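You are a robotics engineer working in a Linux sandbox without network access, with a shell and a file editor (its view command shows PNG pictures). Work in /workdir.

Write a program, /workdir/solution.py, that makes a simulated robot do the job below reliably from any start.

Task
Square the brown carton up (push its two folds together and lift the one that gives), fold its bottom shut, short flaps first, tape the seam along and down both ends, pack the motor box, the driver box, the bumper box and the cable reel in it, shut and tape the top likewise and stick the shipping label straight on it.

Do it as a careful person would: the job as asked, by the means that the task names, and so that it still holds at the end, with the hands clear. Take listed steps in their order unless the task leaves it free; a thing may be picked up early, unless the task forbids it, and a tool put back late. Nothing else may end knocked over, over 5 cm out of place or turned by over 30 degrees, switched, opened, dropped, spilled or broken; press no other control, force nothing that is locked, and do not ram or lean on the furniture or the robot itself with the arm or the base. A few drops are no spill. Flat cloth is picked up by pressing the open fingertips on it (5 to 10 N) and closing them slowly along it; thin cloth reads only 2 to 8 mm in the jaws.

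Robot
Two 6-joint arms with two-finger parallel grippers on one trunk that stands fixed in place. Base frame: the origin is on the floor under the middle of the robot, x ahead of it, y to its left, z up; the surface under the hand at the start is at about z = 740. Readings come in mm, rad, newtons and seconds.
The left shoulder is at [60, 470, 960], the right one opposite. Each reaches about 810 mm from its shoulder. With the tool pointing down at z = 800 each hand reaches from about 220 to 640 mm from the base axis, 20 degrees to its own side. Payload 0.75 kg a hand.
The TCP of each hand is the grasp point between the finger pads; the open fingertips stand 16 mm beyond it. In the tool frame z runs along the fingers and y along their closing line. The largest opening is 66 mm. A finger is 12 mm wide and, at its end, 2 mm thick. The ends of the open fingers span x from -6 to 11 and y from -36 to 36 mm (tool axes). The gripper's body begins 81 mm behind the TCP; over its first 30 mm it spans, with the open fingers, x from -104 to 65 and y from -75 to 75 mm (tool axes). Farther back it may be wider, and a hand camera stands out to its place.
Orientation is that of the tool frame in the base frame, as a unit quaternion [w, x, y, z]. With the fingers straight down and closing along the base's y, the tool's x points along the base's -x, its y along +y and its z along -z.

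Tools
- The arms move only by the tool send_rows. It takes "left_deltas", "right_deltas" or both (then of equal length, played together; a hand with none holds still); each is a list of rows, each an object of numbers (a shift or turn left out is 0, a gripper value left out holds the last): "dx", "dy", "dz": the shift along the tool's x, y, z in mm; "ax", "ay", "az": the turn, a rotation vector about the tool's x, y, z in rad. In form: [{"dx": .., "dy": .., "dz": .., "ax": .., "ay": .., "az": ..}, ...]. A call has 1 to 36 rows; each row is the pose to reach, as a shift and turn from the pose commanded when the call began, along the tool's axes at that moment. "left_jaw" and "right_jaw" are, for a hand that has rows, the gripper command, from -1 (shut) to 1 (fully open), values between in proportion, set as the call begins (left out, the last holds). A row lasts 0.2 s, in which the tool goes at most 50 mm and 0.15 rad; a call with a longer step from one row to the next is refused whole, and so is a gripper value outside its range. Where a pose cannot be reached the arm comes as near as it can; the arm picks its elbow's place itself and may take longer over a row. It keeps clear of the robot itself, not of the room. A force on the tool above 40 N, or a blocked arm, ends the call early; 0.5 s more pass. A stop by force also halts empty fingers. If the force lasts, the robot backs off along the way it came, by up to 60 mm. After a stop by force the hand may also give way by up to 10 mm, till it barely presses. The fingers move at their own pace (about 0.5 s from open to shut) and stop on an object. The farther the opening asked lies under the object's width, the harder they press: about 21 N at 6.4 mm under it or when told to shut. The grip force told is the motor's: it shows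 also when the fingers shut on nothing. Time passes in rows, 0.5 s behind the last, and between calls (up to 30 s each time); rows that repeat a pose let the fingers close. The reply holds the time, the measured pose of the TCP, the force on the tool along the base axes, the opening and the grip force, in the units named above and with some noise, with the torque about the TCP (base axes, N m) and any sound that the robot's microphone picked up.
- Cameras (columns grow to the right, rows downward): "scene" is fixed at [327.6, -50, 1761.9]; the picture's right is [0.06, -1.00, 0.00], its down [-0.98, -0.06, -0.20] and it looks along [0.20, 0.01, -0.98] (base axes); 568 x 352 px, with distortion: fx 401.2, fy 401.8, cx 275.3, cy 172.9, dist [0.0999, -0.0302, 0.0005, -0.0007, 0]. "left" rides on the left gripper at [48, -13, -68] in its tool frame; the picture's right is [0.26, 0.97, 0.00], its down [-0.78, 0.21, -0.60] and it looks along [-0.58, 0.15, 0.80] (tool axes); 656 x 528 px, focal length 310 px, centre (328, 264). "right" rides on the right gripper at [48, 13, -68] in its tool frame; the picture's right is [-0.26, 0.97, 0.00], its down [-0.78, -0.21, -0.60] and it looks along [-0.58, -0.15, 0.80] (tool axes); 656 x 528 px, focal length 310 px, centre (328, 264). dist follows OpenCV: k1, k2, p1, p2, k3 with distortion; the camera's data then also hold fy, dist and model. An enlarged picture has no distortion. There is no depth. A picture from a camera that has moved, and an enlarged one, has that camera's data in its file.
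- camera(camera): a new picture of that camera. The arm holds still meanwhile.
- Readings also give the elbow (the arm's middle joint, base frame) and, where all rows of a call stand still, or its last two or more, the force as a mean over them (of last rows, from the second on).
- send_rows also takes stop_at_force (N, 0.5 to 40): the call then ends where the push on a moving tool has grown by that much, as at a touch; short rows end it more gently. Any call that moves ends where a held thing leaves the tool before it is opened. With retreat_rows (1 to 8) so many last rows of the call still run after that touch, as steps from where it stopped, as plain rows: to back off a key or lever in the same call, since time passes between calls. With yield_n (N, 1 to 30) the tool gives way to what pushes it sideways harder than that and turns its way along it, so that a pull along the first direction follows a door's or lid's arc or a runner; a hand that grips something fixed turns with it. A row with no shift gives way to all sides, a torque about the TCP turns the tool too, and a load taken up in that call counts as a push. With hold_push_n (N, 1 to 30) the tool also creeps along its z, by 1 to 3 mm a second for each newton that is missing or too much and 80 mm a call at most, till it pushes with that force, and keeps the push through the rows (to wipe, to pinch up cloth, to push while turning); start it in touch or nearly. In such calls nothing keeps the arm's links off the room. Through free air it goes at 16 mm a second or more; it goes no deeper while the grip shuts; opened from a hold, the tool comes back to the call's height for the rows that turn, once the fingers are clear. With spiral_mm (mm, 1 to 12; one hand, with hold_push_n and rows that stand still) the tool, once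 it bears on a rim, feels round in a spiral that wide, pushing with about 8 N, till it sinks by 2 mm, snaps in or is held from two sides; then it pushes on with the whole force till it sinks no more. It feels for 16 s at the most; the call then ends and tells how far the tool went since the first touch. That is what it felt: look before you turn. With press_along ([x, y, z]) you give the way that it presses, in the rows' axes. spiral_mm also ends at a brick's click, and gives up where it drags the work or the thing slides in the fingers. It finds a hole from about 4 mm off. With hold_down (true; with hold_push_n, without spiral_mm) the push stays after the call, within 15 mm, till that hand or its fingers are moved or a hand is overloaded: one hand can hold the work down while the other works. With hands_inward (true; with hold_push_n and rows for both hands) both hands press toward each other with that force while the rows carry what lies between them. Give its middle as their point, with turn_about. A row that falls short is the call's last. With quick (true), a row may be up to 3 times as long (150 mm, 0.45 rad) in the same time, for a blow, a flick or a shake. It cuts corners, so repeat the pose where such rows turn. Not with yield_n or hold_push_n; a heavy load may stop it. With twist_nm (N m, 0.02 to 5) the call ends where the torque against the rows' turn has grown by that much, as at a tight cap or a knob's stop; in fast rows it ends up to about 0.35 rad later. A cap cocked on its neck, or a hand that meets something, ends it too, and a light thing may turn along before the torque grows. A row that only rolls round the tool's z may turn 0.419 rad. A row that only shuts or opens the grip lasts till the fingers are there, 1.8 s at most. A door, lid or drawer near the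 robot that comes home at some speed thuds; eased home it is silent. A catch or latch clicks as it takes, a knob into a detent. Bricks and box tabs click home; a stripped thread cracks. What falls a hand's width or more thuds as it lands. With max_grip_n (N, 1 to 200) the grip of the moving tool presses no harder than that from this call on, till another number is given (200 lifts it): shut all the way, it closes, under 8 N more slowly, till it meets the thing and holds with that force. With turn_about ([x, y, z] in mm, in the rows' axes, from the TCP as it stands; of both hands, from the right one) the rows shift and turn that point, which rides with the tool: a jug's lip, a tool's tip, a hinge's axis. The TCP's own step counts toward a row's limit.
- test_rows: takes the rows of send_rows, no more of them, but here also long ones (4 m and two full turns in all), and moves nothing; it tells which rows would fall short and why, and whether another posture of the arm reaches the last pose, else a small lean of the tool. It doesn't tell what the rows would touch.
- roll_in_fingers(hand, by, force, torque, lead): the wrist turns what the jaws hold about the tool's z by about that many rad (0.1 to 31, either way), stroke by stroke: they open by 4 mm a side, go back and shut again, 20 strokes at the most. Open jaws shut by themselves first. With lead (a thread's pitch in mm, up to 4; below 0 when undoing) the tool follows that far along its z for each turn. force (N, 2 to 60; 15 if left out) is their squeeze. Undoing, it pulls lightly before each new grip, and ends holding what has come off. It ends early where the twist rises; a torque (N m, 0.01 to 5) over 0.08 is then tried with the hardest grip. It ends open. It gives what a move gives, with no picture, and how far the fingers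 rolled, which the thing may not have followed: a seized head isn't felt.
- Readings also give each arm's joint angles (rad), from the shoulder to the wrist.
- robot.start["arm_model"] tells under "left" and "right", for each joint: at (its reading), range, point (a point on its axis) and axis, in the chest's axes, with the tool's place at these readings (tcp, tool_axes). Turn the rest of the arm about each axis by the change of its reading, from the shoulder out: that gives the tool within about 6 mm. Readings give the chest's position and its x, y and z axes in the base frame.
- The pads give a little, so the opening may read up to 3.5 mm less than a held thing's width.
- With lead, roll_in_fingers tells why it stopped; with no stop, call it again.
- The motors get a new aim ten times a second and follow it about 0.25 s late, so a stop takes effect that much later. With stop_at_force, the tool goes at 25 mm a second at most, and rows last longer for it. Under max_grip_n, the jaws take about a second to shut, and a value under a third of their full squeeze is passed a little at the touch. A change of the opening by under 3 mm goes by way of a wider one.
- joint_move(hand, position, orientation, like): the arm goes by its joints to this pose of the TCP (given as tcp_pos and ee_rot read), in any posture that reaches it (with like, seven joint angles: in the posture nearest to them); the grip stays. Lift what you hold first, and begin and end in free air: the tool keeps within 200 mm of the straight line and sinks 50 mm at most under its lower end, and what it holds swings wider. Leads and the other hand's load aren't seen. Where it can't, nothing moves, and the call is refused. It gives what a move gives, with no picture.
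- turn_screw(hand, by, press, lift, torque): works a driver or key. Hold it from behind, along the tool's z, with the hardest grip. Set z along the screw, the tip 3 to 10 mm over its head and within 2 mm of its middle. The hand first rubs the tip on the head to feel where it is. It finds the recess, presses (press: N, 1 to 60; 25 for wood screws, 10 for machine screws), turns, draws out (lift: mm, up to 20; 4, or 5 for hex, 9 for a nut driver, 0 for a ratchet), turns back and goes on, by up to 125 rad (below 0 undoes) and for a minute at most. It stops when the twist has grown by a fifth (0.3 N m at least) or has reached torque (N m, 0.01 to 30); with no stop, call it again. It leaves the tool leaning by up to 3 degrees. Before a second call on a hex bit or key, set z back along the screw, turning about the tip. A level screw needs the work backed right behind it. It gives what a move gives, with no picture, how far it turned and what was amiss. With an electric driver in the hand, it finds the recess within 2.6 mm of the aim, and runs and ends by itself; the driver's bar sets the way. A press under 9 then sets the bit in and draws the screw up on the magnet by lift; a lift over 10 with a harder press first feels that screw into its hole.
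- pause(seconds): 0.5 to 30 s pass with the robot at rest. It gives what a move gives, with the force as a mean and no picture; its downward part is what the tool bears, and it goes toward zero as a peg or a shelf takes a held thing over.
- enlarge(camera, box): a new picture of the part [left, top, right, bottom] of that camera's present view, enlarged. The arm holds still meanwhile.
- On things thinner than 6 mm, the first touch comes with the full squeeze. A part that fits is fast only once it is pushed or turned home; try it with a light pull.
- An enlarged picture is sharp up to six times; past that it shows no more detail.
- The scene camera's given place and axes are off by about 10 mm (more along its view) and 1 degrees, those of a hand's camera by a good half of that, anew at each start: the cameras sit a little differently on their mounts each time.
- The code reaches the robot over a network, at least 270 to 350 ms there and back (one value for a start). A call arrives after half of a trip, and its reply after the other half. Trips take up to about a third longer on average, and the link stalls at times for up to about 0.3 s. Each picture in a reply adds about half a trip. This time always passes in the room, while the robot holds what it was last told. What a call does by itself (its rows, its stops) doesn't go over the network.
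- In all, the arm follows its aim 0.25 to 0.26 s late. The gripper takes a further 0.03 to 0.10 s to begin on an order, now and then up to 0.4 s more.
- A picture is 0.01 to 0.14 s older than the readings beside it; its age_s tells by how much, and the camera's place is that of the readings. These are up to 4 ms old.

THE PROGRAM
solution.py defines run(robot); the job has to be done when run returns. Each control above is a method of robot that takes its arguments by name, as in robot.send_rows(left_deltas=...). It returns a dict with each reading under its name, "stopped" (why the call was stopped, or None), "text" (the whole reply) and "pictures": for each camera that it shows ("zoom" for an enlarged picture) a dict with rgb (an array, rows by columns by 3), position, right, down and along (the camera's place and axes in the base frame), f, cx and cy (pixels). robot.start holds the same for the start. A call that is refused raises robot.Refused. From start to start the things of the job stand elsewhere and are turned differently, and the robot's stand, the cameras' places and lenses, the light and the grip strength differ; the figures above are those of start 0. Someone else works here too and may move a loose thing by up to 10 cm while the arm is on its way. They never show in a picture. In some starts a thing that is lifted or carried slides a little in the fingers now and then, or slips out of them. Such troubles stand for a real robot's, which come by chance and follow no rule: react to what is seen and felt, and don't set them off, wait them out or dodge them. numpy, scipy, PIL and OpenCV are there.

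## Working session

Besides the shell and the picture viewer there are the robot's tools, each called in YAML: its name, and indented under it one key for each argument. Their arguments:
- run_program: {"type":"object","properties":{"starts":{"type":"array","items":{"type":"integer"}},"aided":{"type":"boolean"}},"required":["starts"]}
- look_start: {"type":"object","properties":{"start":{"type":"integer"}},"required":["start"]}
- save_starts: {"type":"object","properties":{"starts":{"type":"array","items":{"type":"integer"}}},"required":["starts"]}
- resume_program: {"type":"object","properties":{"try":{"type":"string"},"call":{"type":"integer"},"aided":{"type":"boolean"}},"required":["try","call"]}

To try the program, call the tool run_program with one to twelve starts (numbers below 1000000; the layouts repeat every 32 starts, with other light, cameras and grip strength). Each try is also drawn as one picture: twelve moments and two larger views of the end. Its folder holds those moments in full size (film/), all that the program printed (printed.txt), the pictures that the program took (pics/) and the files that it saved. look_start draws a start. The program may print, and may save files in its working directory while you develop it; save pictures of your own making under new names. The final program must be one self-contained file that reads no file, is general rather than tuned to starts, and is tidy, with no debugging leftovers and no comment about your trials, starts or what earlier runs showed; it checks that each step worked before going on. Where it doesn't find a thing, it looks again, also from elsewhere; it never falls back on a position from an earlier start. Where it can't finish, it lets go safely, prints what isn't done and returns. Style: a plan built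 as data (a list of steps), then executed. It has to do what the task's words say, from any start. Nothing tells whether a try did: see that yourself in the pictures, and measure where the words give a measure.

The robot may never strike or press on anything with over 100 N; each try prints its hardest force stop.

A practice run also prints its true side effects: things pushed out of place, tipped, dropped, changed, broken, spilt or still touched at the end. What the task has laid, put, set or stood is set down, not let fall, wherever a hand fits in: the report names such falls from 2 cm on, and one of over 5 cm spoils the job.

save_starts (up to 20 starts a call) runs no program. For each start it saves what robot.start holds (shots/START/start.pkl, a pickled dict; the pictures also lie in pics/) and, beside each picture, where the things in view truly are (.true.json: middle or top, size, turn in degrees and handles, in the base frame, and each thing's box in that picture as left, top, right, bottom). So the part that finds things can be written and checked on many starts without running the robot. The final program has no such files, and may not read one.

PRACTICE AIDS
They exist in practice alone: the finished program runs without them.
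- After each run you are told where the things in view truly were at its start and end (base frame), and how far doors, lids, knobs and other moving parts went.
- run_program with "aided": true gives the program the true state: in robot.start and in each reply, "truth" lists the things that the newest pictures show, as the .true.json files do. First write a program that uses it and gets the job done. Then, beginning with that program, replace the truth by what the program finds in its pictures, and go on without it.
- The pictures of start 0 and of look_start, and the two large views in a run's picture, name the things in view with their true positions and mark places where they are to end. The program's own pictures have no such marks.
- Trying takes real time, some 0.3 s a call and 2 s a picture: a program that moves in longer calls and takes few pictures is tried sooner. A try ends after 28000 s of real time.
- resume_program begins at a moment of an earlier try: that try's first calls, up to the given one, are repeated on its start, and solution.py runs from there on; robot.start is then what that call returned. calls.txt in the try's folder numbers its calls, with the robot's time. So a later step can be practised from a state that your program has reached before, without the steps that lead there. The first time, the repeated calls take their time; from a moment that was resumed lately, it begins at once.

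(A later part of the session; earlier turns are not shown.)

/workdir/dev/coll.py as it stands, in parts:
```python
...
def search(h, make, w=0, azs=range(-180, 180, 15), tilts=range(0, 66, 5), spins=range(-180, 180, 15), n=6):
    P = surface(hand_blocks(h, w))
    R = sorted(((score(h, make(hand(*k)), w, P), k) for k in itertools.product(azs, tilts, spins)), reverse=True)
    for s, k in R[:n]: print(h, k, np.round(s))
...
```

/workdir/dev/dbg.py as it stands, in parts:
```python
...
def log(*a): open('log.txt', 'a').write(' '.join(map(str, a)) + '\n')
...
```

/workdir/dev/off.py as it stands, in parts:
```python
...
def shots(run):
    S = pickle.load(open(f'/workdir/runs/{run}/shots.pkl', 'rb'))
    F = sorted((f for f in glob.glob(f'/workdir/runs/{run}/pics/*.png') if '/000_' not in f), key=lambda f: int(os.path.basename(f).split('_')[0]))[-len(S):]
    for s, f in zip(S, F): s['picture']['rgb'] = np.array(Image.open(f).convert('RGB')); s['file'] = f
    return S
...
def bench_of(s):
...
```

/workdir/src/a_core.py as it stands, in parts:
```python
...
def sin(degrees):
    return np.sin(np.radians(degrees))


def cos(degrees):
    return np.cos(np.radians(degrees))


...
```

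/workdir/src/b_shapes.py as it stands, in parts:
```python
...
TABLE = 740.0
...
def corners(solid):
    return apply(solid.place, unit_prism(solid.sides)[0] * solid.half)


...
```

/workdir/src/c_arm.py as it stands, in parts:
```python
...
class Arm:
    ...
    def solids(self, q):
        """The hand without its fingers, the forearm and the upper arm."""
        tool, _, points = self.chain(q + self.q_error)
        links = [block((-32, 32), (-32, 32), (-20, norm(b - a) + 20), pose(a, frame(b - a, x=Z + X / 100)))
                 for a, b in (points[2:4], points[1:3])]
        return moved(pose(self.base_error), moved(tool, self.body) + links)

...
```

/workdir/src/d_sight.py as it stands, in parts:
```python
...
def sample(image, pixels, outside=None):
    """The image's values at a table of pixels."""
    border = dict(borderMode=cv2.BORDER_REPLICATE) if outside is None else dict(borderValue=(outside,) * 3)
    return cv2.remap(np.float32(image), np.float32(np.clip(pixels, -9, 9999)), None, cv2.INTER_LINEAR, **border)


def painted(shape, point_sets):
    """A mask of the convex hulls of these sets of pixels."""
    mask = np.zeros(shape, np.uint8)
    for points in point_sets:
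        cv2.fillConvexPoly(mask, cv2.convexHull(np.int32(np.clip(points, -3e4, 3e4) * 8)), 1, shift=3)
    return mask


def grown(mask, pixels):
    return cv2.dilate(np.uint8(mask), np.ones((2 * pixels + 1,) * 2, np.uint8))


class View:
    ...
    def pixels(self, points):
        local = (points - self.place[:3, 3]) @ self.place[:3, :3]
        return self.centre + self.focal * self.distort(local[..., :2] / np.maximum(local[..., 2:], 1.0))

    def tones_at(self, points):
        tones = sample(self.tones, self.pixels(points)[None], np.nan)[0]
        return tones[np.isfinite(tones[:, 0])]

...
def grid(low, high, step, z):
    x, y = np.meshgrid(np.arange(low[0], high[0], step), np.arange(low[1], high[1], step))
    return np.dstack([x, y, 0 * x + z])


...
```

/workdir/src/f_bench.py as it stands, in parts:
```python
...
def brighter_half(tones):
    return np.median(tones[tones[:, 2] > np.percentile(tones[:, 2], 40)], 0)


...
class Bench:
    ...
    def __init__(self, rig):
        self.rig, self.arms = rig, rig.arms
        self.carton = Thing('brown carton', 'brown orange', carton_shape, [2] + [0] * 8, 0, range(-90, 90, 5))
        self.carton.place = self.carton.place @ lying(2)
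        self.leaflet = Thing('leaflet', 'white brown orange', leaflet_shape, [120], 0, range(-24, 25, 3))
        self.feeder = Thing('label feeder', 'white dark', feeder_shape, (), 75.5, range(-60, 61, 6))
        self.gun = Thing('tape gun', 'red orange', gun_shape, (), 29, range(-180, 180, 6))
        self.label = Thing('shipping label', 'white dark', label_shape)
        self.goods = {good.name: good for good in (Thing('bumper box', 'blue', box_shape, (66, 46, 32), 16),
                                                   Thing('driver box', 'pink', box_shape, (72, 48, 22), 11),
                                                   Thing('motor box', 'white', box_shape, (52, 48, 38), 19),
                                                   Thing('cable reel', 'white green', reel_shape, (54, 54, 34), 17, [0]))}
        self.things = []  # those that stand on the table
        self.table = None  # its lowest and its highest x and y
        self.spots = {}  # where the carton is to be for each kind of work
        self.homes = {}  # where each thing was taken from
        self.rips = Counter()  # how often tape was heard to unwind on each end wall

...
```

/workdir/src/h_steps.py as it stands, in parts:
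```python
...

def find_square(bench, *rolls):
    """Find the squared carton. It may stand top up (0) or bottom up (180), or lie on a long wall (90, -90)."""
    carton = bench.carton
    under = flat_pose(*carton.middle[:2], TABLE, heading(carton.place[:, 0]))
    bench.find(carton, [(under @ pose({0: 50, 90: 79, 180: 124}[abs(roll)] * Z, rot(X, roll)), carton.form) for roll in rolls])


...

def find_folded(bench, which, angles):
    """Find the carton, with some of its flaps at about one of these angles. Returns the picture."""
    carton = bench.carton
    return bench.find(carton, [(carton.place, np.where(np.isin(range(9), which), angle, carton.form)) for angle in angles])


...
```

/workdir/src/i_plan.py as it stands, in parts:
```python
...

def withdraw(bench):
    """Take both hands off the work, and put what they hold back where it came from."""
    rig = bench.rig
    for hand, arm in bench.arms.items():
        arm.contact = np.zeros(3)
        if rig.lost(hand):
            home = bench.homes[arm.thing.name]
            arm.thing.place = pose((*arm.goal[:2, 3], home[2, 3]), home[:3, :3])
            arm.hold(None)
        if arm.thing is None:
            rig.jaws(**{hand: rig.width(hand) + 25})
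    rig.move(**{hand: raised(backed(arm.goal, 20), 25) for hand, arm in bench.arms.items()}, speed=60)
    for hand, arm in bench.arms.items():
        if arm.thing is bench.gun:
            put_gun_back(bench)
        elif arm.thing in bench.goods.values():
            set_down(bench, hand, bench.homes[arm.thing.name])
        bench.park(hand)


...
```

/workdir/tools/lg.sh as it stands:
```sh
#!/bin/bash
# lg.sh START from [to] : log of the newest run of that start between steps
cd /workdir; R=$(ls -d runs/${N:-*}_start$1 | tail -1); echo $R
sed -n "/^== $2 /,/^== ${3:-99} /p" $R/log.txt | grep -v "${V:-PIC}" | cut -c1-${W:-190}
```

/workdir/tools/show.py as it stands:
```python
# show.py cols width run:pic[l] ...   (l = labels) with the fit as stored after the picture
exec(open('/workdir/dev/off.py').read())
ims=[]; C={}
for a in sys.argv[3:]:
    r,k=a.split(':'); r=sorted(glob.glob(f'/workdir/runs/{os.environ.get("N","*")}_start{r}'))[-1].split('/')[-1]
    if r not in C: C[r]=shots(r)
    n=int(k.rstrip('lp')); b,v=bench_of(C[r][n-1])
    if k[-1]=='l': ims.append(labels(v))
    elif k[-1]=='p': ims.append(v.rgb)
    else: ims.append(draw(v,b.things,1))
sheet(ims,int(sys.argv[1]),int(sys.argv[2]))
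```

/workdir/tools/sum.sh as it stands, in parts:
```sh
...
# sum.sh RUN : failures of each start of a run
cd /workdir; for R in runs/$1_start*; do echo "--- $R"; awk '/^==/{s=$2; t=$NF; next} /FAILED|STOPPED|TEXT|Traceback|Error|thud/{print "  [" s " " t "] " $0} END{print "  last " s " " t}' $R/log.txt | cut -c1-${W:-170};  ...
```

View /workdir/v/a.png

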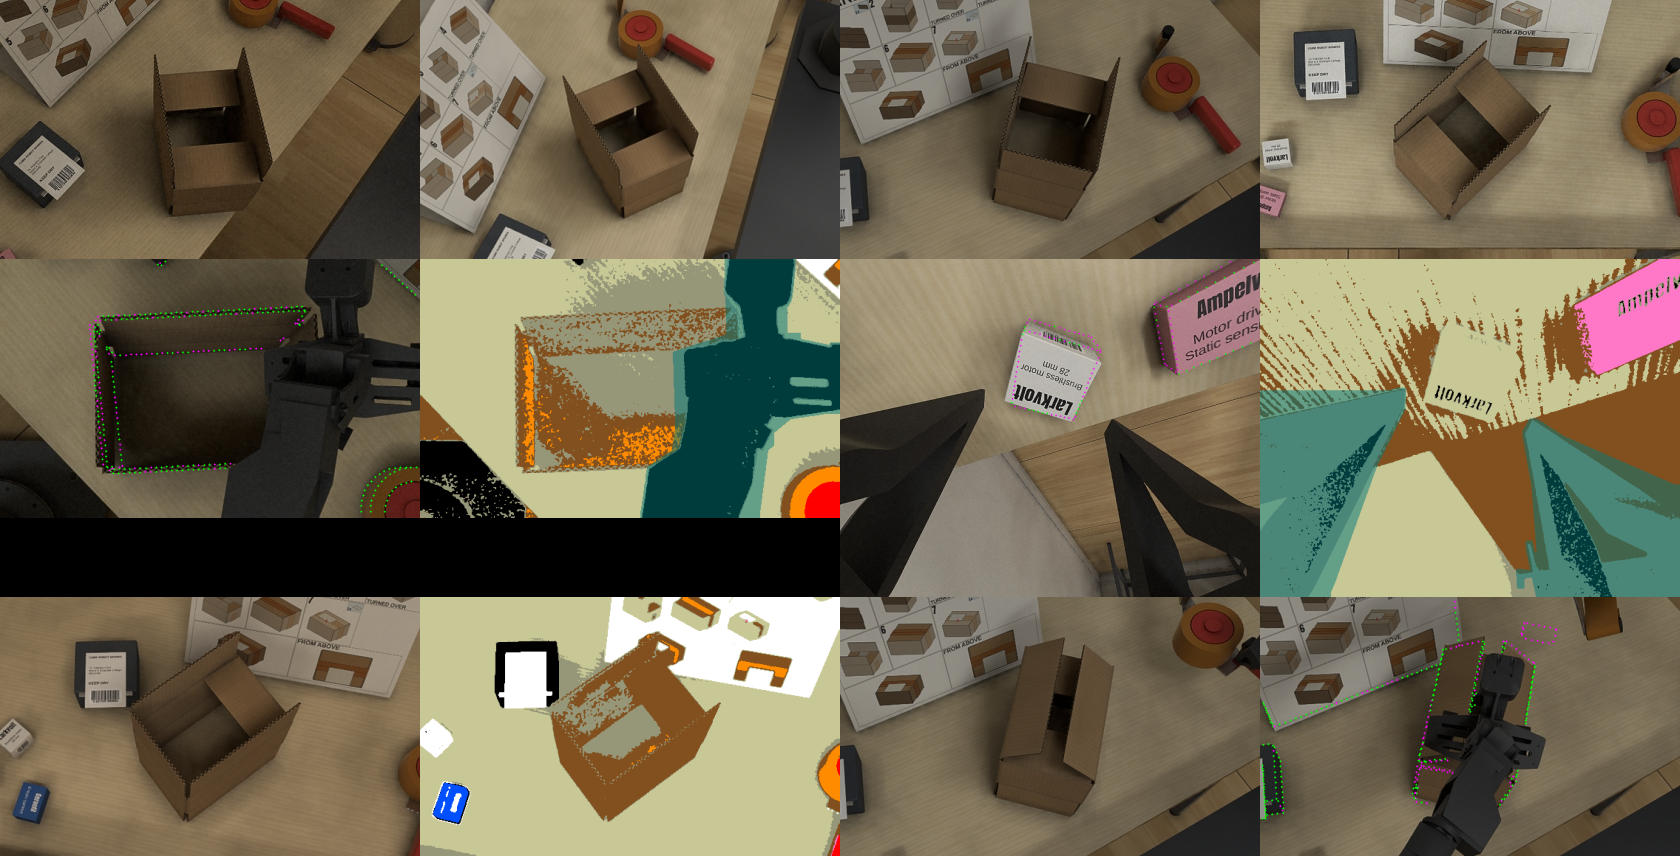

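```bash
cd /workdir && cat > /tmp/t.py <<'E'
exec(open('/workdir/dev/off.py').read())
for r in sys.argv[1:]:
    S=shots('067_start'+r); b0,_=bench_of(S[-1]); out={}
    for k,s in enumerate(S):
        if k<20 and s['camera']=='scene' and k%4: continue
        if k>=20 and s['camera']=='scene' and k%6: continue
        b,v=bench_of(s if k>=20 else dict(s,state=S[20]['state']))
        P=grid(b.table[0]+20,b.table[1]-20,8,TABLE).reshape(-1,3)
        taken=grown(painted(v.shape,[v.pixels(corners(x)) for x in b.solids()]),6)|v.hidden
        P=P[((P-v.place[:3,3])@v.place[:3,2]>10)&(sample(taken,v.pixels(P)[None],1)[0]==0)]
        t=brighter_half(v.tones_at(P)) if len(P)>5 else np.zeros(3)
        out.setdefault(s['camera'],[]).append(f"{k+1}:"+','.join(str(int(x)) for x in (t-b0.rig.table_tones[s['camera']])*100))
    for c in out: print(r,c,' '.join(out[c]))
E
python3 /tmp/t.py 66 38; cat tools/bench.py
```

```text
66 scene 1:0,0,9 17:0,0,2 31:0,0,8 37:0,0,4 43:0,0,3 49:1,0,0 55:0,0,1 61:0,0,1 67:0,0,0
66 left 3:3,-11,9 5:3,-11,19 7:3,-12,8 9:3,-10,19 11:3,-11,12 13:3,-12,16 25:3,-12,13 26:3,-12,6 29:3,-12,18 33:3,-11,12 35:3,-10,14 36:4,-13,-1
66 right 4:0,0,19 6:0,0,9 8:0,0,23 10:0,0,12 12:0,0,17 14:0,-1,0 62:0,1,4 66:0,-1,1
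38 scene 1:0,0,11 17:0,0,-3 31:0,0,6 37:0,0,4 49:0,0,2 55:0,0,3 61:0,-1,1 91:0,0,6
38 left 3:0,0,-2 5:0,0,0 7:0,0,-6 9:0,1,0 11:0,0,0 13:0,0,-8 23:0,-1,-17 25:0,1,-3 26:0,0,-17 29:0,0,-7 30:0,-1,-22 33:-1,3,2 34:-1,5,5 43:0,0,-15 44:0,0,-18 72:0,1,6 86:0,1,-6 94:0,0,-5
38 right 4:0,0,-6 6:0,0,4 8:0,0,0 10:0,1,6 12:0,1,9 14:0,0,5 39:-1,4,12 40:0,0,-2 67:0,2,12 71:0,1,7 73:0,0,6 75:0,2,13 79:0,-1,0 81:0,1,0 85:13,-7,-30 87:14,-10,-40 89:0,2,13 93:2,-1,-21 95:0,0,-15
# perception benchmark: bench.py mode runs...
exec(open('/workdir/dev/off.py').read())
import warnings; warnings.simplefilter('ignore')
mode=sys.argv[1]; rng=np.random.default_rng(0)
def truth_of(t,v,b):
    if t is b.carton:
        K,f=full_carton(v,b)
        if K is None: return None
        f[1:]=np.array([0,51,90])[np.abs(f[1:,None]-(0,51,90)).argmin(1)]; return K,f
    x=v.truth.get('red tape gun' if t is b.gun else 'shipping label' if t is b.feeder else t.name)
    if not x or x.get('tilt'): return None
    P=flat_pose(*x['centre'],x.get('yaw') or 0)
    if t is b.gun: P=P@pose((36.5,9.5,0))
    elif t is b.feeder: P=P@flat_pose(0,0,.5,90)
    elif x['size'][0]<x['size'][1]: P=P@flat_pose(0,0,0,90)
    return P,t.form
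for run in sys.argv[2:]:
    S=shots(run); res={}; off=None; t0=time.time()
    for k,sh in enumerate(S):
        if sh['camera']!='scene' or sh['by'].startswith(('survey','take_stock','peek','<list')): continue
        b,v=bench_of(sh); c=v.on_level(apply(v.place,Z*500),800)
        t=min([x for x in b.things],key=lambda x:norm(v.pixels(np.mean([corners(s).mean(0) for s in x.solids()],0))-vec(*v.shape[::-1])/2))
        if (mode[0]=='c')!=(t is b.carton): continue
        T=truth_of(t,v,b)
        if T is None: continue
        t.place,t.form=T; s0=refine(t,[v],rounds=((16,False),*FINE) if off is None else FINE,others=b.solids(t)) if off is None else 0
        if off is None: off=t.middle-T[0][:3,3]
        t.place=pose(off)@T[0]; s0=refine(t,[v],rounds=((12,False),*FINE),others=b.solids(t)); ref=t.place
        for kind,d,a in (('near',8,3),('far',100,30)):
            ang=rng.uniform(0,360); P=flat_pose(*(ref[:3,3]+vec(d*cos(ang),d*sin(ang),0)),rng.uniform(-a,a))@pose(rotation=ref[:3,:3])
            sup=b.recognise(t,v,130,t.yaws,[(P,T[1])]); e=norm(t.middle-ref[:3,3]); y=abs(wrap(gap(t.place,ref)[1],180 if t is b.carton or 'box' in t.name else 360))*(t.name!='cable reel')
            if t.name=='motor box': y=abs(wrap(y,90))
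            ok=e<2.5 and y<2; res.setdefault((t.name[-6:],kind),[]).append((ok,sup))
            if not ok or sup<.55: print(f'   {run} pic {k+1} {sh["by"].split(":")[0]} {t.name} {kind} e{e:.0f} y{y:.0f} sup {sup:.2f} ref {s0:.2f}')
    print(run,f'{time.time()-t0:.0f}s',' '.join(f'{k[0]}/{k[1]} {sum(o for o,_ in r)}/{len(r)} min{min([s for o,s in r if o] or [0]):.2f}' for k,r in res.items()),flush=True)
```

```bash
cd /workdir && for s in 36 43 53; do tools/lg.sh $s 9 10 | head -30 | sed 's/lay_tape:1//; s/brown carton//; s/z\[[^]]*\]//; s/ t=[0-9]*//; s/ w[0-9]*//g' | cut -c1-150; done
```

```text
runs/067_start36
== 9 tape the bottom call 168
   SEEN scene 0.63  [456,-114,864] h-39 [93,91,53,85,51,0,0,0,0] ERR [3.3,0.5,0.0] 0.1deg  true [88,90,52,-99,-99,0,2,-99,-99]
  [171] 574 |l [386,-63,996] e[-3.2,-2.3,-2.2] F[2,-2,2] |r [577,-292,1123] e[1.9,-0.4,-3.2] F[6,1,0]
   SEEN scene 0.74  [459,-117,864] h-39 [93,91,53,85,51,0,0,0,0] ERR [6.7,-2.5,-0.0] 0.4deg  true [88,90,52,92,52,-99,-99,0,-99]
  [173] 575 |l [387,-63,966] e[-2.5,-1.6,1.3] F[1,-2,3]
  [174] 576 |l [387,-60,945] e[-2.5,0.5,-0.0] F[2,-3,9]
  [175] 577 |l [387,-59,932] e[-2.9,1.5,3.0] F[0,-2,22]
   SEEN scene 0.71  [457,-111,864] h-39 [93,90,90,90,90,0,0,0,0] ERR [2.7,1.3,0.0] 0.4deg  true [88,90,90,92,90,-99,1,0,-99]
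   HOLD [-0.7,-0.2,-0.8] 1.1deg tape gun [584,-304,1044] ERR [2.3,6.0,0.9] yaw 2 tilt 90
  [178] 589 |l [387,-59,933] e[-3.9,-1.2,4.5] F[2,-6,14] |r [643,-245,1033] e[-0.2,-0.1,6.2] F[13,2,-1]
   HEARD 179 rip
  [179] 589 |l [386,-58,933] e[-4.1,-0.6,4.2] F[-2,0,13] |r [640,-243,1017] e[-3.7,2.4,-2.4] F[-12,-4,-6]
   HEARD 180 rip
  [180] 589 |l [387,-57,932] e[-3.3,0.5,3.8] F[-2,0,13] |r [625,-229,1077] e[-11.7,8.1,14.4] F[-1,-3,-5]
   HEARD 181 rip
  [181] 589 |l [387,-57,933] e[-3.6,0.5,3.9] F[2,-5,14] |r [592,-201,1102] e[1.3,-0.4,-0.2] F[15,5,1]
   HEARD 182 rip
  [182] 589 |l [388,-56,933] e[-2.6,1.5,4.3] F[2,-4,13] |r [589,-200,1094] e[-1.1,0.9,-0.5] F[12,4,7]
   HEARD 183 rip, rip
  [183] 589 |l [388,-56,933] e[-2.6,1.5,4.3] F[1,-3,15] |r [494,-125,1108] e[-0.8,-0.2,0.3] F[7,3,7]
  [184] 586 |l [471,-37,951] e[1.2,0.2,0.8] F[-9,8,0]
  [185] 587 |l [470,-38,931] e[-0.6,-0.8,5.9] F[-3,3,15]
   HEARD 186 rip
  [186] 589 |l [469,-38,930] e[-1.0,-0.8,5.4] F[3,-4,18] |r [431,-77,1108] e[5.1,-8.3,-0.0] F[3,1,2]
   HEARD 187 rip, rip
  [187] 589 |l [469,-38,932] e[-0.7,-1.2,7.0] F[4,-2,18] |r [361,-14,1102] e[6.4,-6.6,-0.4] F[-2,-7,0]
  [188] 589 |l [470,-37,931] e[0.0,-0.1,6.3] F[2,-1,17] |r [251,73,1023] e[-0.4,-1.4,-0.9] F[0,-10,-4]
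   HEARD 189 rip
  [189] 589 |l [466,-37,931] e[-4.2,-0.1,6.3] F[-1,0,20] |r [264,63,1025] e[6.5,-6.2,1.3] F[-2,12,-6]
runs/067_start43
== 9 tape the bottom call 157
   SEEN scene 0.69  [452,-113,864] h-39 [92,86,51,85,53,0,0,0,0] ERR [2.1,-0.1,-0.0] 0.3deg  true [88,90,52,89,52,0,2,-99,-99]
  [159] 574 |l [383,-60,998] e[-2.5,-0.9,-0.5] F[1,-1,4] |r [573,-289,1126] e[0.8,0.7,-0.4] F[-9,-1,-8]
   SEEN scene 0.78  [452,-112,864] h-39 [92,86,51,85,53,0,0,0,0] ERR [1.9,0.5,-0.0] 0.4deg  true [88,90,52,89,52,-99,2,0,-99]
  [161] 575 |l [384,-62,966] e[-1.6,-2.6,1.3] F[0,-1,3]
  [162] 576 |l [385,-58,944] e[-1.4,1.2,-0.4] F[2,-2,9]
  [163] 577 |l [385,-57,931] e[-1.1,2.6,2.3] F[1,-1,20]
   SEEN scene 0.74  [452,-114,864] h-38 [92,90,90,90,90,0,0,0,0] ERR [2.8,-1.3,-0.0] 0.4deg  true [87,90,90,90,90,-99,-99,0,0]
   HOLD [0.0,0.0,0.0] 0.0deg tape gun [548,-352,1071] ERR [-7.3,-17.2,9.4] yaw 6 tilt 61
  [166] 589 |l [382,-60,930] e[-3.1,1.2,1.9] F[-5,10,16] |r [639,-247,1029] e[-0.2,-0.1,3.5] F[14,3,-1]
  [167] 589 |l [383,-61,932] e[-2.6,-0.1,3.2] F[-4,6,15] |r [633,-238,1015] e[-6.9,9.4,-3.5] F[-2,-4,-4]
  [168] 589 |l [383,-62,931] e[-2.1,-0.5,2.5] F[-4,6,14] |r [615,-215,1064] e[-16.3,25.2,2.4] F[-5,-2,-5]
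  [169] 589 |l [383,-62,931] e[-2.1,-0.2,1.9] F[-3,3,15] |r [584,-207,1101] e[0.7,-0.6,-0.6] F[13,4,1]
  [170] 589 |l [383,-62,931] e[-2.0,-0.5,2.1] F[-2,3,15] |r [582,-204,1081] e[-2.7,1.2,-11.8] F[9,2,-1]
  [171] 589 |l [383,-62,931] e[-1.9,-0.5,2.2] F[-2,4,16] |r [489,-123,1085] e[-3.2,2.8,-21.2] F[8,6,-1]
  [172] 586 |l [465,-43,955] e[0.1,-2.6,5.5] F[-9,7,2]
  [173] 587 |l [464,-42,930] e[-0.4,-1.8,5.5] F[4,-3,14]
  [174] 589 |l [463,-42,930] e[-1.5,-1.7,5.0] F[2,-3,17] |r [426,-72,1088] e[1.1,-3.3,-19.5] F[6,6,-1]
  [175] 589 |l [463,-42,930] e[-1.5,-1.7,5.0] F[2,-2,17] |r [352,-11,1089] e[0.5,-2.1,-13.1] F[-2,-7,-8]
  [176] 589 |l [464,-42,930] e[-1.3,-1.6,5.3] F[3,-3,18] |r [249,73,1023] e[0.7,0.3,-0.5] F[-1,-9,-4]
  [177] 589 |l [461,-41,931] e[-3.7,-0.8,6.1] F[1,-1,17] |r [276,49,1024] e[24.7,-14.7,0.5] F[0,10,-6]
  [178] 589 |l [461,-41,931] e[-3.7,-0.8,6.1] F[0,-1,19] |r [280,50,1005] e[26.3,-16.1,-1.4] F[-1,1,-2]
  [179] 589 |l [461,-41,931] e[-3.7,-0.8,6.1] F[0,1,18] |r [281,52,983] e[25.7,-16.0,-1.6] F[0,0,-2]
  [180] 589 |l [462,-41,931] e[-3.2,-1.5,5.8] F[-6,3,16] |r [246,74,978] e[-2.6,1.2,0.1] F[0,-9,-4]
  [181] 589 |l [462,-42,930] e[-3.0,-1.7,5.3] F[-4,2,16] |r [314,15,1150] e[-0.5,0.1,6.5] F[-1,-3,-8]
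  [182] 595 |l [489,-10,981] e[-0.9,-1.6,5.6] F[0,0,-3]
  [183] 596 |l [250,579,1082] e[0.4,-0.7,1.6] F[4,1,2] |r [389,-471,916] e[-0.8,-2.1,-0.7] F[1,0,-1]
   SEEN scene 0.63  [496,-87,864] h-61 [92,90,52,90,52,0,0,0,0] ERR [1.0,2.3,0.0] 0.1deg  true [88,90,53,-99,52,0,0,-99,-99]
  [185] 574 |l [453,-16,1003] e[-1.8,-2.7,4.1] F[-5,5,-2] |r [541,-296,1127] e[1.5,1.1,0.2] F[-7,-2,-8]
runs/067_start53
== 9 tape the bottom call 183
   SEEN scene 0.57  [419,-161,864] h-36 [93,88,88,87,89,0,0,0,0] ERR [0.6,2.0,0.0] 0.1deg  true [87,89,47,-99,-99,0,2,-99,-99]
  [185] 574 |l [350,-114,1001] e[-0.6,-2.9,2.7] F[-4,9,-2] |r [550,-330,1127] e[0.9,1.1,0.2] F[-9,0,-8]
   SEEN scene 0.63  [423,-164,864] h-36 [93,88,88,87,89,0,0,0,0] ERR [4.6,-0.9,-0.0] 0.1deg  true [87,89,47,90,22,-99,-99,0,-99]
  [187] 575 |l [349,-113,963] e[-0.9,-1.6,-1.6] F[0,-3,3]
  [188] 576 |l [347,-107,931] e[-3.7,3.9,-13.4] F[0,0,4]
  [189] 577 |l [343,-110,931] e[-7.4,0.8,2.0] F[-5,7,19]
   SEEN scene 0.54  [441,-128,864] h-45 [93,90,90,90,90,0,0,0,0] ERR [4.1,-1.9,-1.0] 0.8deg  true [87,89,36,90,21,-99,-1,0,-99]
   HOLD [-2.7,-1.4,3.0] 13.8deg tape gun [550,-356,1050] ERR [0.9,2.5,1.5] yaw 4 tilt 76
  [192] 589 |l [364,-75,930] e[-17.4,-7.7,1.1] F[0,-11,14] |r [609,-284,1026] e[-0.1,0.2,-2.8] F[2,0,-1]
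  [193] 589 |l [364,-75,930] e[-17.6,-7.4,1.0] F[-4,-3,11] |r [603,-275,1018] e[-7.2,9.4,-3.7] F[-5,-3,-4]
  [194] 589 |l [364,-75,930] e[-17.6,-7.4,1.0] F[-4,-2,12] |r [596,-265,1065] e[-7.9,10.1,-0.1] F[5,-2,-6]
  [195] 589 |l [364,-75,930] e[-17.6,-7.4,1.0] F[-2,-6,12] |r [563,-235,1104] e[0.9,-1.1,-0.4] F[10,1,-3]
  [196] 589 |l [364,-75,930] e[-17.3,-7.3,1.1] F[0,-5,13] |r [560,-234,1094] e[-0.9,0.3,-1.9] F[6,1,3]
  [197] 589 |l [365,-73,929] e[-16.5,-5.8,0.8] F[-2,-4,13] |r [493,-169,1105] e[18.0,-22.6,-4.5] F[13,-3,1]
  [198] 586 |l [464,-57,954] e[0.9,-1.2,4.0] F[2,-2,3]
  [199] 587 |l [463,-56,944] e[-0.1,-0.0,19.2] F[4,-3,21]
  [200] 589 |l [462,-55,945] e[-1.3,0.3,19.7] F[-4,5,22] |r [438,-109,1100] e[23.7,-26.9,-9.6] F[3,-10,-4]
  [201] 589 |l [457,-56,944] e[-5.9,-0.2,19.3] F[-8,9,24] |r [411,-61,1101] e[61.5,-48.6,-3.2] F[13,-14,-4]
   STOPPED 202 589 stopped in row 9 (left hand): the held thing left the tool; the commanded pose is now the measured one
   STOPPED 203 589 stopped in row 5 (right hand): the armas blocked; the commanded pose is now the measured one
  [203] 589 |l [457,-54,944] e[0.0,0.0,0.0] F[6,-3,2] |r [377,-20,1097] e[0.0,0.0,0.0] F[-1,4,2]
FAILED a moveas stopped: stopped in row 5 (right hand): the armas blocked; the commanded pose is now the measured one
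  [204]ithdraw:1746 |l [457,-53,944] e[0.2,1.1,-0.4] F[4,-2,0]
  [205]ithdraw:1747 |l [458,-42,997] e[-2.8,-2.1,14.3] F[1,-1,-3] |r [359,-29,1125] e[-0.6,-6.4,-5.3] F[1,0,-8]
  [206]ithdraw:1753 |l [249,580,1081] e[-1.1,-0.4,0.8] F[3,1,2]
  [209] put_gun_back:1622 |r [542,-533,879] e[-13.6,-3.8,-26.2] F[2,0,-2]
  [211] put_gun_back:1623 |r [554,-534,873] e[-1.0,-5.0,-2.6] F[1,-1,-2]
  [212] put_gun_back:1625 |r [512,-554,769] e[1.7,2.9,2.4] F[1,1,8]
```

```bash
cd /workdir && cat > tools/tp.py <<'E'
# tp.py from to starts... : compact log, lags in the carton's frame
import sys,glob,os,re,numpy as np
a,b=map(int,sys.argv[1:3]); M=int(os.environ.get('M',99))
for s in sys.argv[3:]:
    R=sorted(glob.glob(f'/workdir/runs/{os.environ.get("N","*")}_start{s}'))[-1]; h=0; k=-1; out='--'+s; fn=''
    for l in open(R+'/log.txt'):
        if l.startswith('=='): k=int(l.split()[1])
        m=re.search(r'SEEN.* h(-?\d+)',l)
        if m: h=(int(m[1])+60)%180-60 if int(m[1])>60 else int(m[1]); h=h-180*(h>30)
        if not a<=k<b or 'PIC' in l: continue
        if l.startswith('=='): out+=f'\n={k} c{l.split()[-2]}'; fn=''
        elif 'HEARD' in l: out+=' '+'R'*l.count('rip')+''.join(w for w in ('snap','thud') if w in l)
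        elif l.startswith('  ['):
            f=re.search(r'\] (\S+):',l)[1]
            if f in ('withdraw','find_folded','find_square'): continue
            if f!=fn: out+=f' <{f[:9]}>'; fn=f
            c,n=np.cos(np.radians(h)),np.sin(np.radians(h)); out+=' |'
            for hand,e in re.findall(r'\|(\w) \S+ e(\[.*?\])',l):
                e=eval(e); e=(c*e[0]+n*e[1],-n*e[0]+c*e[1],e[2])
                if max(map(abs,e))>float(os.environ.get('T',4.5)): out+=hand+','.join(f'{round(x)}' for x in e)
        else: out+='\n '+re.sub(r'brown carton |z\[.*?\] |scene |SEEN |deg| (?=\[)','',l.strip()).replace('-99','?').replace(',0,0,0,0]',']')[:110]
    print('\n'.join(out.split('\n')[:M]))
E
M=14 python3 tools/tp.py 7 10 38 65 66 82; M=6 python3 tools/tp.py 7 8 53 36 43 81
```

```text
--38
=7 c174
 0.67 [439,-120,864] h-46[92,87,-1,87,2] <fold_long> |
 0.73 [439,-120,864] h-46[92,87,-1,87,2] ERR[-5.4,0.7,-0.0] 1.9 true[88,90,0,92,0,?,1,?,1] | |l1,9,1 |l2,16,3 |l-1,11,-3 | |
 0.47 [404,-149,864] h-38[92,87,46,87,48] ERR[-9.8,3.0,0.0] 0.3 true[87,?,48,?,?,?,?,?,?]
 0.51 [404,-149,864] h-38[92,87,46,87,48] ERR[-10.0,3.1,0.0] 0.3 true[87,?,48,?,?,?,?,?,?]
=8 c188
 0.98 tape gun[389,-641,769] ERR[-6.9,0.0,0.0] yaw 0 tilt 0 <take_gun> |
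 right 0.83 tape gun[389,-643,769] ERR[-7.2,-1.2,0.0] yaw -0 tilt 0 | | |
=9 c194
 0.49 [408,-154,864] h-39[92,87,87,87,92]
 0.47 [408,-154,864] h-39[92,87,87,87,90] ERR[-5.7,-2.0,0.0] 0.7 true[87,?,48,?,?,?,?,?,?]
 right 0.17 [367,-166,864] h47[92,87,90,87,90]
 left 0.00 [402,-152,864] h-39[92,87,51,87,51]
--65
=7 c129
 0.56 [442,-108,864] h-44[93,92,2,90,-2] <fold_long> |l0,-3,8
 0.57 [440,-106,864] h-44[93,92,2,90,-2] ERR[-8.2,-1.2,-0.0] 0.8 true[87,92,0,93,0,?,1,0,1] | |l1,8,3 | |l0,7,3r1,3,6 |l1,1,7 |
 0.66 [449,-111,864] h-41[93,92,54,90,51]
=8 c140
 0.96 tape gun[524,-435,769] ERR[-3.2,0.9,0.0] yaw 1 tilt 0 <take_gun> |
 right 0.89 tape gun[525,-436,769] ERR[-2.7,0.0,0.0] yaw 1 tilt 0 | | |
=9 c146
 0.66 [448,-111,864] h-41[93,92,54,90,51] ERR[-1.2,-4.1,0.0] 0.1 true[87,92,52,92,52,0,2,?,?] <lay_tape> |l0,-5,1
 0.67 [449,-112,864] h-41[93,92,54,90,51] ERR[-0.3,-5.1,-0.0] 0.2 true[87,92,52,92,52,?,?,0,?] |l0,-5,5 | |l-5,-2,2
 0.63 [450,-106,864] h-42[93,90,90,90,90] ERR[-0.4,-3.0,-0.0] 0.1 true[87,91,90,92,90,?,0,0,?]
 HOLD[0.0,0.0,0.0] 0.0 tape gun[537,-349,1068] ERR[-14.6,-14.8,6.1] yaw 7 tilt 64 |l-6,-6,3 |r-12,2,-1 |r-28,8,2 |l-5,-4,3 |l-4,-5,3r-3,0,-11 |l-5,-4,3r-5,0,-18 |l2,-2,9 |l-1,-3,5 |l-1,-4,5r3,-3,-14 |l-1,-4,5r2,-2,-14 |l-1,-3,6 |l-3,-3,5r29,6,-1 |l-3,-3,5r28,6,-2 |l-3,-3,5r30,6,-2 |l-2,-4,5 |l-2,-4,6 |l1,-1,5 |
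 0.65 [484,-86,864] h-63[93,90,54,90,53] ERR[-5.1,0.7,-0.0] 0.5 true[88,92,53,92,53,0,-1,?,?] |l2,-4,5
--66
=7 c166
 0.66 [443,-151,864] h-40[93,92,2,87,-2] <fold_long> |
 0.67 [443,-151,864] h-40[93,92,2,87,-2] ERR[-1.0,-7.0,-0.0] 0.7 true[88,90,0,92,0,?,0,?,1] | |l2,7,0 |l1,7,1 | | |
 0.66 [445,-154,864] h-38[93,92,53,87,52] ERR[1.1,-6.4,0.0] 0.0 true[87,?,52,?,?,?,?,?,?]
=8 c177
 0.96 tape gun[561,-556,769] ERR[-2.2,-6.0,0.0] yaw 1 tilt 0 <take_gun> |
 right 0.86 tape gun[562,-556,769] ERR[-1.7,-5.8,0.0] yaw 0 tilt 0 | | |
=9 c183
 0.66 [445,-154,864] h-38[93,92,53,87,52] ERR[1.6,-6.8,0.0] 0.1 true[87,90,52,?,?,0,2,?,?] <lay_tape> |l-2,-6,3
 0.74 [450,-158,864] h-38[93,92,53,87,52] ERR[5.8,-10.4,-0.0] 0.2 true[87,90,52,92,52,?,?,0,?] | | |
 0.72 [447,-155,864] h-38[93,90,90,90,90] ERR[2.7,-7.7,-0.0] 0.9 true[87,90,90,92,90,?,1,0,?]
 HOLD[0.0,0.0,0.0] 0.0 tape gun[545,-388,1067] ERR[-11.6,-22.9,6.5] yaw 9 tilt 65 | |r-8,2,-2 |r-25,9,6 | |r-2,-2,-5 |r-4,-1,-17 |l1,-4,8 |l-2,-5,5 |l-3,-4,5r3,-1,-15 |l-3,-4,5r4,-3,-12 |l-2,-5,6 |l-5,-5,5r28,2,2 |l-5,-5,5r27,1,0 |l-5,-5,5r28,1,-1 |l-3,-5,6 |l-3,-5,6 | |
 0.70 [482,-145,864] h-55[93,90,54,90,53] ERR[1.4,-7.2,0.0] 0.1 true[88,90,53,?,?,0,-1,?,?] |l1,-6,2
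--82
=7 c185
 0.60 [421,-111,864] h-45[92,87,0,86,1] <fold_long> |
 0.59 [421,-111,864] h-45[92,87,0,86,1] ERR[3.8,-1.3,-0.0] 0.5 true[87,91,0,94,0,?,1,?,1] | |l1,10,-2 |l1,12,1 |l1,10,4 | |
 0.71 [421,-109,864] h-44[92,87,52,86,53]
=8 c196
 0.96 tape gun[472,-500,769] ERR[1.1,-1.8,0.0] yaw 0 tilt 0 <take_gun> |
 right 0.88 tape gun[472,-501,769] ERR[1.1,-2.6,0.0] yaw -0 tilt 0 | | |
=9 c202
 0.67 [421,-110,864] h-44[92,87,52,86,53] ERR[-0.1,0.5,0.0] 0.1 true[88,91,52,?,?,0,2,?,?] <lay_tape> |
 0.72 [421,-109,864] h-44[92,87,52,86,53] ERR[-0.5,1.7,-0.0] 0.4 true[88,91,52,92,52,?,?,0,?] | | |
 0.80 [424,-112,864] h-44[92,90,90,90,90] ERR[3.0,-2.5,-0.0] 0.2 true[87,91,90,92,90,?,1,0,?]
 HOLD[0.0,0.0,0.0] 0.0 tape gun[503,-341,1057] ERR[-5.7,-7.6,-2.5] yaw 11 tilt 64 | |r-9,1,-2 |r-21,4,4 | |r-3,-1,-8 |r-2,0,-18 | |l1,1,6 |l0,1,5r4,-2,-15 |l0,1,6r3,-2,-12 |l0,1,6 |l-1,1,6r27,8,0 |l-1,1,6r29,7,1 |l-1,1,6r28,7,-2 |l-1,1,5 |l0,1,6 |l1,5,3 |
 0.68 [467,-103,864] h-64[92,90,54,90,54] ERR[0.7,2.1,0.0] 0.1 true[87,91,53,?,?,0,0,?,?] |
--53
=7 c166
 0.63 [450,-126,864] h-41[93,88,2,87,-1] <fold_long> |
 0.62 [450,-126,864] h-41[93,88,2,87,-1] ERR[0.4,-0.1,-0.0] 0.1 true[88,89,0,90,0,?,1,?,1] | |l2,9,2 |l4,16,4 |l2,13,2 | |
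 0.51 [416,-159,864] h-36[93,88,48,87,57] ERR[-2.1,3.6,0.0] 0.0 true[87,?,47,?,?,?,?,?,?]
--36
=7 c151
 0.66 [453,-109,864] h-41[93,91,2,85,-2] <fold_long> |l-1,-5,3
 0.60 [452,-108,864] h-41[93,91,2,85,-2] ERR[-0.7,1.7,0.0] 0.1 true[87,90,0,93,0,?,1,?,1] | |l1,7,0r5,0,0 |l2,11,2r5,0,1 |l1,8,4 |l0,0,5 |
 0.70 [454,-112,864] h-39[93,91,59,85,52]
--43
=7 c140
 0.66 [450,-113,864] h-42[92,86,0,85,1] <fold_long> |l1,-3,6
 0.68 [450,-113,864] h-42[92,86,0,85,1] ERR[4.3,-1.0,-0.0] 0.8 true[88,90,0,89,0,?,0,?,1] | |l2,8,1r5,2,1 |l3,11,2 |l1,9,2 | |
 0.68 [451,-112,864] h-39[92,86,51,85,53]
--81
=7 c165
 0.62 [443,-115,864] h-45[93,92,2,88,-1] <fold_long> |l3,-5,1
 0.63 [442,-114,864] h-45[93,92,2,88,-1] ERR[2.9,1.0,-0.0] 0.4 true[88,91,0,90,0,?,0,?,1] | |l2,10,-3 |l2,9,-1 |l2,10,2r2,2,5 | |
 0.62 [445,-117,864] h-42[93,92,51,88,52]
```

```bash
cd /workdir && for s in 53 43; do tools/lg.sh $s 7 8 | grep fold_long | sed 's/fold_long_flaps:1//; s/ w[0-9]*//g' | cut -c1-150 | sed -n 2,6p; done; for s in 33 34 35; do N=066 M=5 python3 tools/tp.py 7 8 $s | tail -2; done; M=30 python3 tools/tp.py 9 17 36 | tail -22
```

```text
  [170 t=410] 515 |l [479,-20,986] e[2.6,1.4,1.3] F[1,0,3] |r [358,-183,983] e[1.2,-0.1,0.8] F[-4,-2,0]
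  [171 t=412] 518 |l [460,-43,983] e[7.5,5.9,2.0] F[-2,10,1] |r [384,-158,980] e[3.2,-2.2,1.2] F[-7,-8,2]
  [172 t=414] 518 |l [449,-58,966] e[13.8,9.7,3.8] F[2,7,6] |r [400,-138,960] e[2.4,-1.9,0.2] F[-7,-6,6]
  [173 t=417] 518 |l [436,-71,931] e[10.4,8.3,2.4] F[0,1,9] |r [408,-126,924] e[0.4,-1.0,-2.4] F[-1,-2,5]
  [175 t=425] 521 |l [454,-50,1011] e[2.9,0.5,4.5] F[0,-1,-4] |r [382,-154,1006] e[-0.6,-0.4,1.7] F[5,3,-1]
  [144 t=358] 515 |l [476,-9,985] e[0.3,-0.7,0.8] F[0,0,2] |r [357,-169,984] e[1.2,0.5,1.7] F[-5,-2,-1]
  [145 t=360] 518 |l [459,-31,981] e[6.6,4.4,0.6] F[-2,13,0] |r [385,-144,980] e[4.8,-1.6,1.3] F[-7,-8,1]
  [146 t=362] 518 |l [444,-49,965] e[9.6,6.1,2.5] F[5,3,6] |r [400,-124,960] e[2.8,-1.4,-0.1] F[-6,-7,5]
  [147 t=364] 518 |l [432,-60,930] e[7.0,5.8,1.5] F[2,0,9] |r [408,-112,929] e[1.1,-0.1,2.2] F[-3,-2,9]
  [149 t=373] 521 |l [449,-41,1011] e[-1.2,-3.4,4.3] F[0,0,-3] |r [381,-141,1004] e[-0.1,-1.1,-0.1] F[4,3,-1]
 0.21 [429,-116,864] h-17[87,88,2,90,1,0,1,-3,3] | |
 left 0.23 [436,-147,864] h-96[84,88,3,91,-1,0,-1,-1,1] | |
 0.84 [423,-140,864] h-41[88,92,1,90,0,0,0,0,2] ERR[0.5,-5.4,0.0] 0.5 true[88,92,0,92,0,?,1,?,1] | |l1,7,0 |l2,10,2 |l1,6,1 |
 0.83 [425,-140,864] h-39[88,92,52,89,53,0,1,0,2] ERR[1.0,-5.1,0.0] 0.2 true[88,92,52,92,52,?,2,?,0]
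 0.90 [426,-122,864] h-37[87,86,1,90,0,0,1,0,1] ERR[0.1,2.0,0.0] 0.2 true[87,87,0,94,0,?,0,?,1] | |l1,5,2 |l1,7,2 |l2,8,2r2,2,5 |
 0.80 [428,-123,864] h-37[88,89,52,88,52,0,2,0,1] ERR[-0.2,2.5,-0.0] 0.1 true[87,89,52,92,52,?,2,?,0]
=11 c202
 0.63 [460,-111,864] h-39[93,90,92,90,82] ERR[5.2,-1.1,0.0] 0.2 true[88,90,90,?,?,0,0,?,?] <shift> |
 0.64 [459,-111,864] h-39[93,90,92,90,82] ERR[4.9,-0.8,0.0] 0.1 true[88,90,90,92,?,0,0,0,?] | | | | | | | | | | | | |
 0.70 [442,42,790] h-56[93,90,92,90,82] ERR[1.5,4.2,0.0] 0.3 true[88,90,90,90,?,0,0,0,?]
=12 c220
 0.70 [442,42,790] h-56[93,90,92,90,82] ERR[1.6,4.0,0.0] 0.3 true[88,90,90,90,?,0,0,0,?]
 0.97 motor box[533,269,759] ERR[-0.7,2.6,0.0] yaw 0 tilt 0 <pack> | <pick> |
 left 1.00 motor box[534,268,759] ERR[-0.3,1.5,0.0] yaw 0 tilt 0 | | | <pack> |
 0.70 [441,43,790] h-56[93,90,92,90,82] ERR[0.6,4.5,-0.0] 0.7 true[88,?,90,90,?,0,0,0,1]
 HOLD[0.5,-0.7,-1.3] 0.3 motor box[456,50,949] ERR[2.5,1.1,1.6] yaw 1 tilt 14 <put> | | | <pack> |
 0.80 motor box[475,66,775] ERR[-1.7,3.8,12.0] yaw 0 tilt 0
=13 c236
 0.70 [442,42,790] h-57[93,90,92,90,82]
 1.00 bumper box[399,342,756] ERR[-0.6,1.7,0.0] yaw 0 tilt 0 <pack> | <pick> |
 left 0.98 bumper box[401,341,756] ERR[0.6,0.5,0.0] yaw 0 tilt 0 | | | <pack> |
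 0.66 [444,40,790] h-57[93,90,92,90,82] ERR[3.5,1.8,-0.0] 0.2 true[88,?,90,?,90,0,0,0,1]
 HOLD[-1.5,0.4,-1.9] 0.8 bumper box[428,34,947] ERR[1.5,2.8,1.7] yaw 0 tilt 14 <put> | | | <pack> |
 0.93 bumper box[415,25,772] ERR[-0.2,4.1,12.0] yaw 0 tilt 0
=14 c252
 0.69 [442,42,790] h-57[93,90,92,90,82]
 0.86 driver box[601,300,751] ERR[-0.8,3.0,0.0] yaw 1 tilt 0 <pack> | <pick> |
 left 0.98 driver box[602,299,751] ERR[0.4,2.2,0.0] yaw 1 tilt 0 | | | <pack> |
```

```bash
cd /workdir && M=30 python3 tools/tp.py 14 16 36 | grep -v "^ 0.[67]. \[" | tail -9; tools/lg.sh 36 16 17 | sed 's/shift:1//; s/ w[0-9]*//g; s/brown carton//' | cut -c1-150 | sed -n 3,14p; grep "PIC" runs/067_start36/log.txt | tail -9 | tr '\n' ' '; python3 tools/show.py 4 420 36:83p 36:84p 36:85p 36:88p
```

```text
 0.86 driver box[601,300,751] ERR[-0.8,3.0,0.0] yaw 1 tilt 0 <pack> | <pick> |
 left 0.98 driver box[602,299,751] ERR[0.4,2.2,0.0] yaw 1 tilt 0 | | | <pack> |
 HOLD[-4.3,0.4,-2.6] 0.7 driver box[429,34,943] ERR[0.8,1.9,1.7] yaw 0 tilt 14 <put> | | | <pack> |
 1.00 driver box[419,25,788] ERR[1.0,1.6,1.0] yaw 0 tilt 0
=15 c269
 0.98 cable reel[452,267,757] ERR[-0.6,2.2,0.0] yaw -17 tilt 0 <pack> | <pick> |
 left 0.92 cable reel[452,268,757] ERR[-0.9,2.8,0.0] yaw -17 tilt 0 | | | <pack> |
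 HOLD[-2.6,-0.6,-2.2] 0.7 cable reel[458,51,949] ERR[1.6,1.0,3.7] yaw -18 tilt 15 <put> | | | <pack> |
 0.91 cable reel[477,66,800] ERR[1.1,1.8,2.0] yaw -17 tilt 0
   SEEN scene 0.68  [442,43,790] h-57 [93,90,92,90,82,0,0,0,0]
  [288 t=709] 459 |l [356,165,850] e[0.7,0.2,1.4] F[1,-1,3] |r [527,-82,850] e[-0.4,0.5,-0.8] F[0,-1,2]
   SEEN scene 0.67  [442,43,790] h-57 [93,90,92,90,82,0,0,0,0] ERR [1.4,4.3,-0.0] 0.2deg z[-0.0,-0.0,1.0] true [88,90,-99,90,-99,0,0,0,1]
  [290 t=711] 460 |l [368,147,828] e[0.9,-0.2,-0.4] F[-2,4,2] |r [518,-66,834] e[1.5,-1.0,2.8] F[4,2,0]
  [291 t=713] 465 |l [369,145,829] e[1.6,-1.3,0.6] F[-10,12,5] |r [516,-65,833] e[0.4,-0.7,2.5] F[14,-4,-2]
  [292 t=716] 465 |l [364,64,829] e[3.4,2.1,-0.1] F[-8,15,4] |r [530,-133,834] e[-0.4,-0.9,2.9] F[0,-8,3]
  [293 t=718] 465 |l [357,-23,829] e[2.5,2.0,-0.1] F[-9,16,3] |r [544,-199,834] e[-0.9,-0.8,3.2] F[-3,-7,4]
  [294 t=720] 467 |l [355,-26,830] e[1.6,-1.4,1.4] F[2,-3,1] |r [545,-200,831] e[-0.3,-0.8,0.2] F[-9,-2,2]
  [295 t=721] 468 |l [337,-8,840] e[0.3,-1.0,0.9] F[2,-6,-4] |r [563,-217,841] e[0.3,-1.4,0.2] F[-10,-1,3]
   SEEN scene 0.68  [450,-114,864] h-45 [93,90,92,90,82,0,0,0,0] ERR [3.0,1.0,74.0] 179.9deg z[0.0,0.0,1.0] true [88,90,-99,90,-99,0,0,0,1]
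FAILED the carton does not stand on its spot
  [297 t=725]ithdraw:1746 |l [337,-8,840] e[0.2,-0.8,1.6] F[0,-2,0]
   PIC 88 n=287 scene find_square:1413    PIC 89 n=289 scene glimpse:933    PIC 90 n=296 scene find_square:1413    PIC 91 n=302 scene find_square:1413    PIC 92 n=305 scene glimpse:933    PIC 93 n=318 scene find_square:1413    PIC 94 n=324 scene find_square:1413    PIC 95 n=326 scene glimpse:933    PIC 96 n=339 scene find_square:1413 
```

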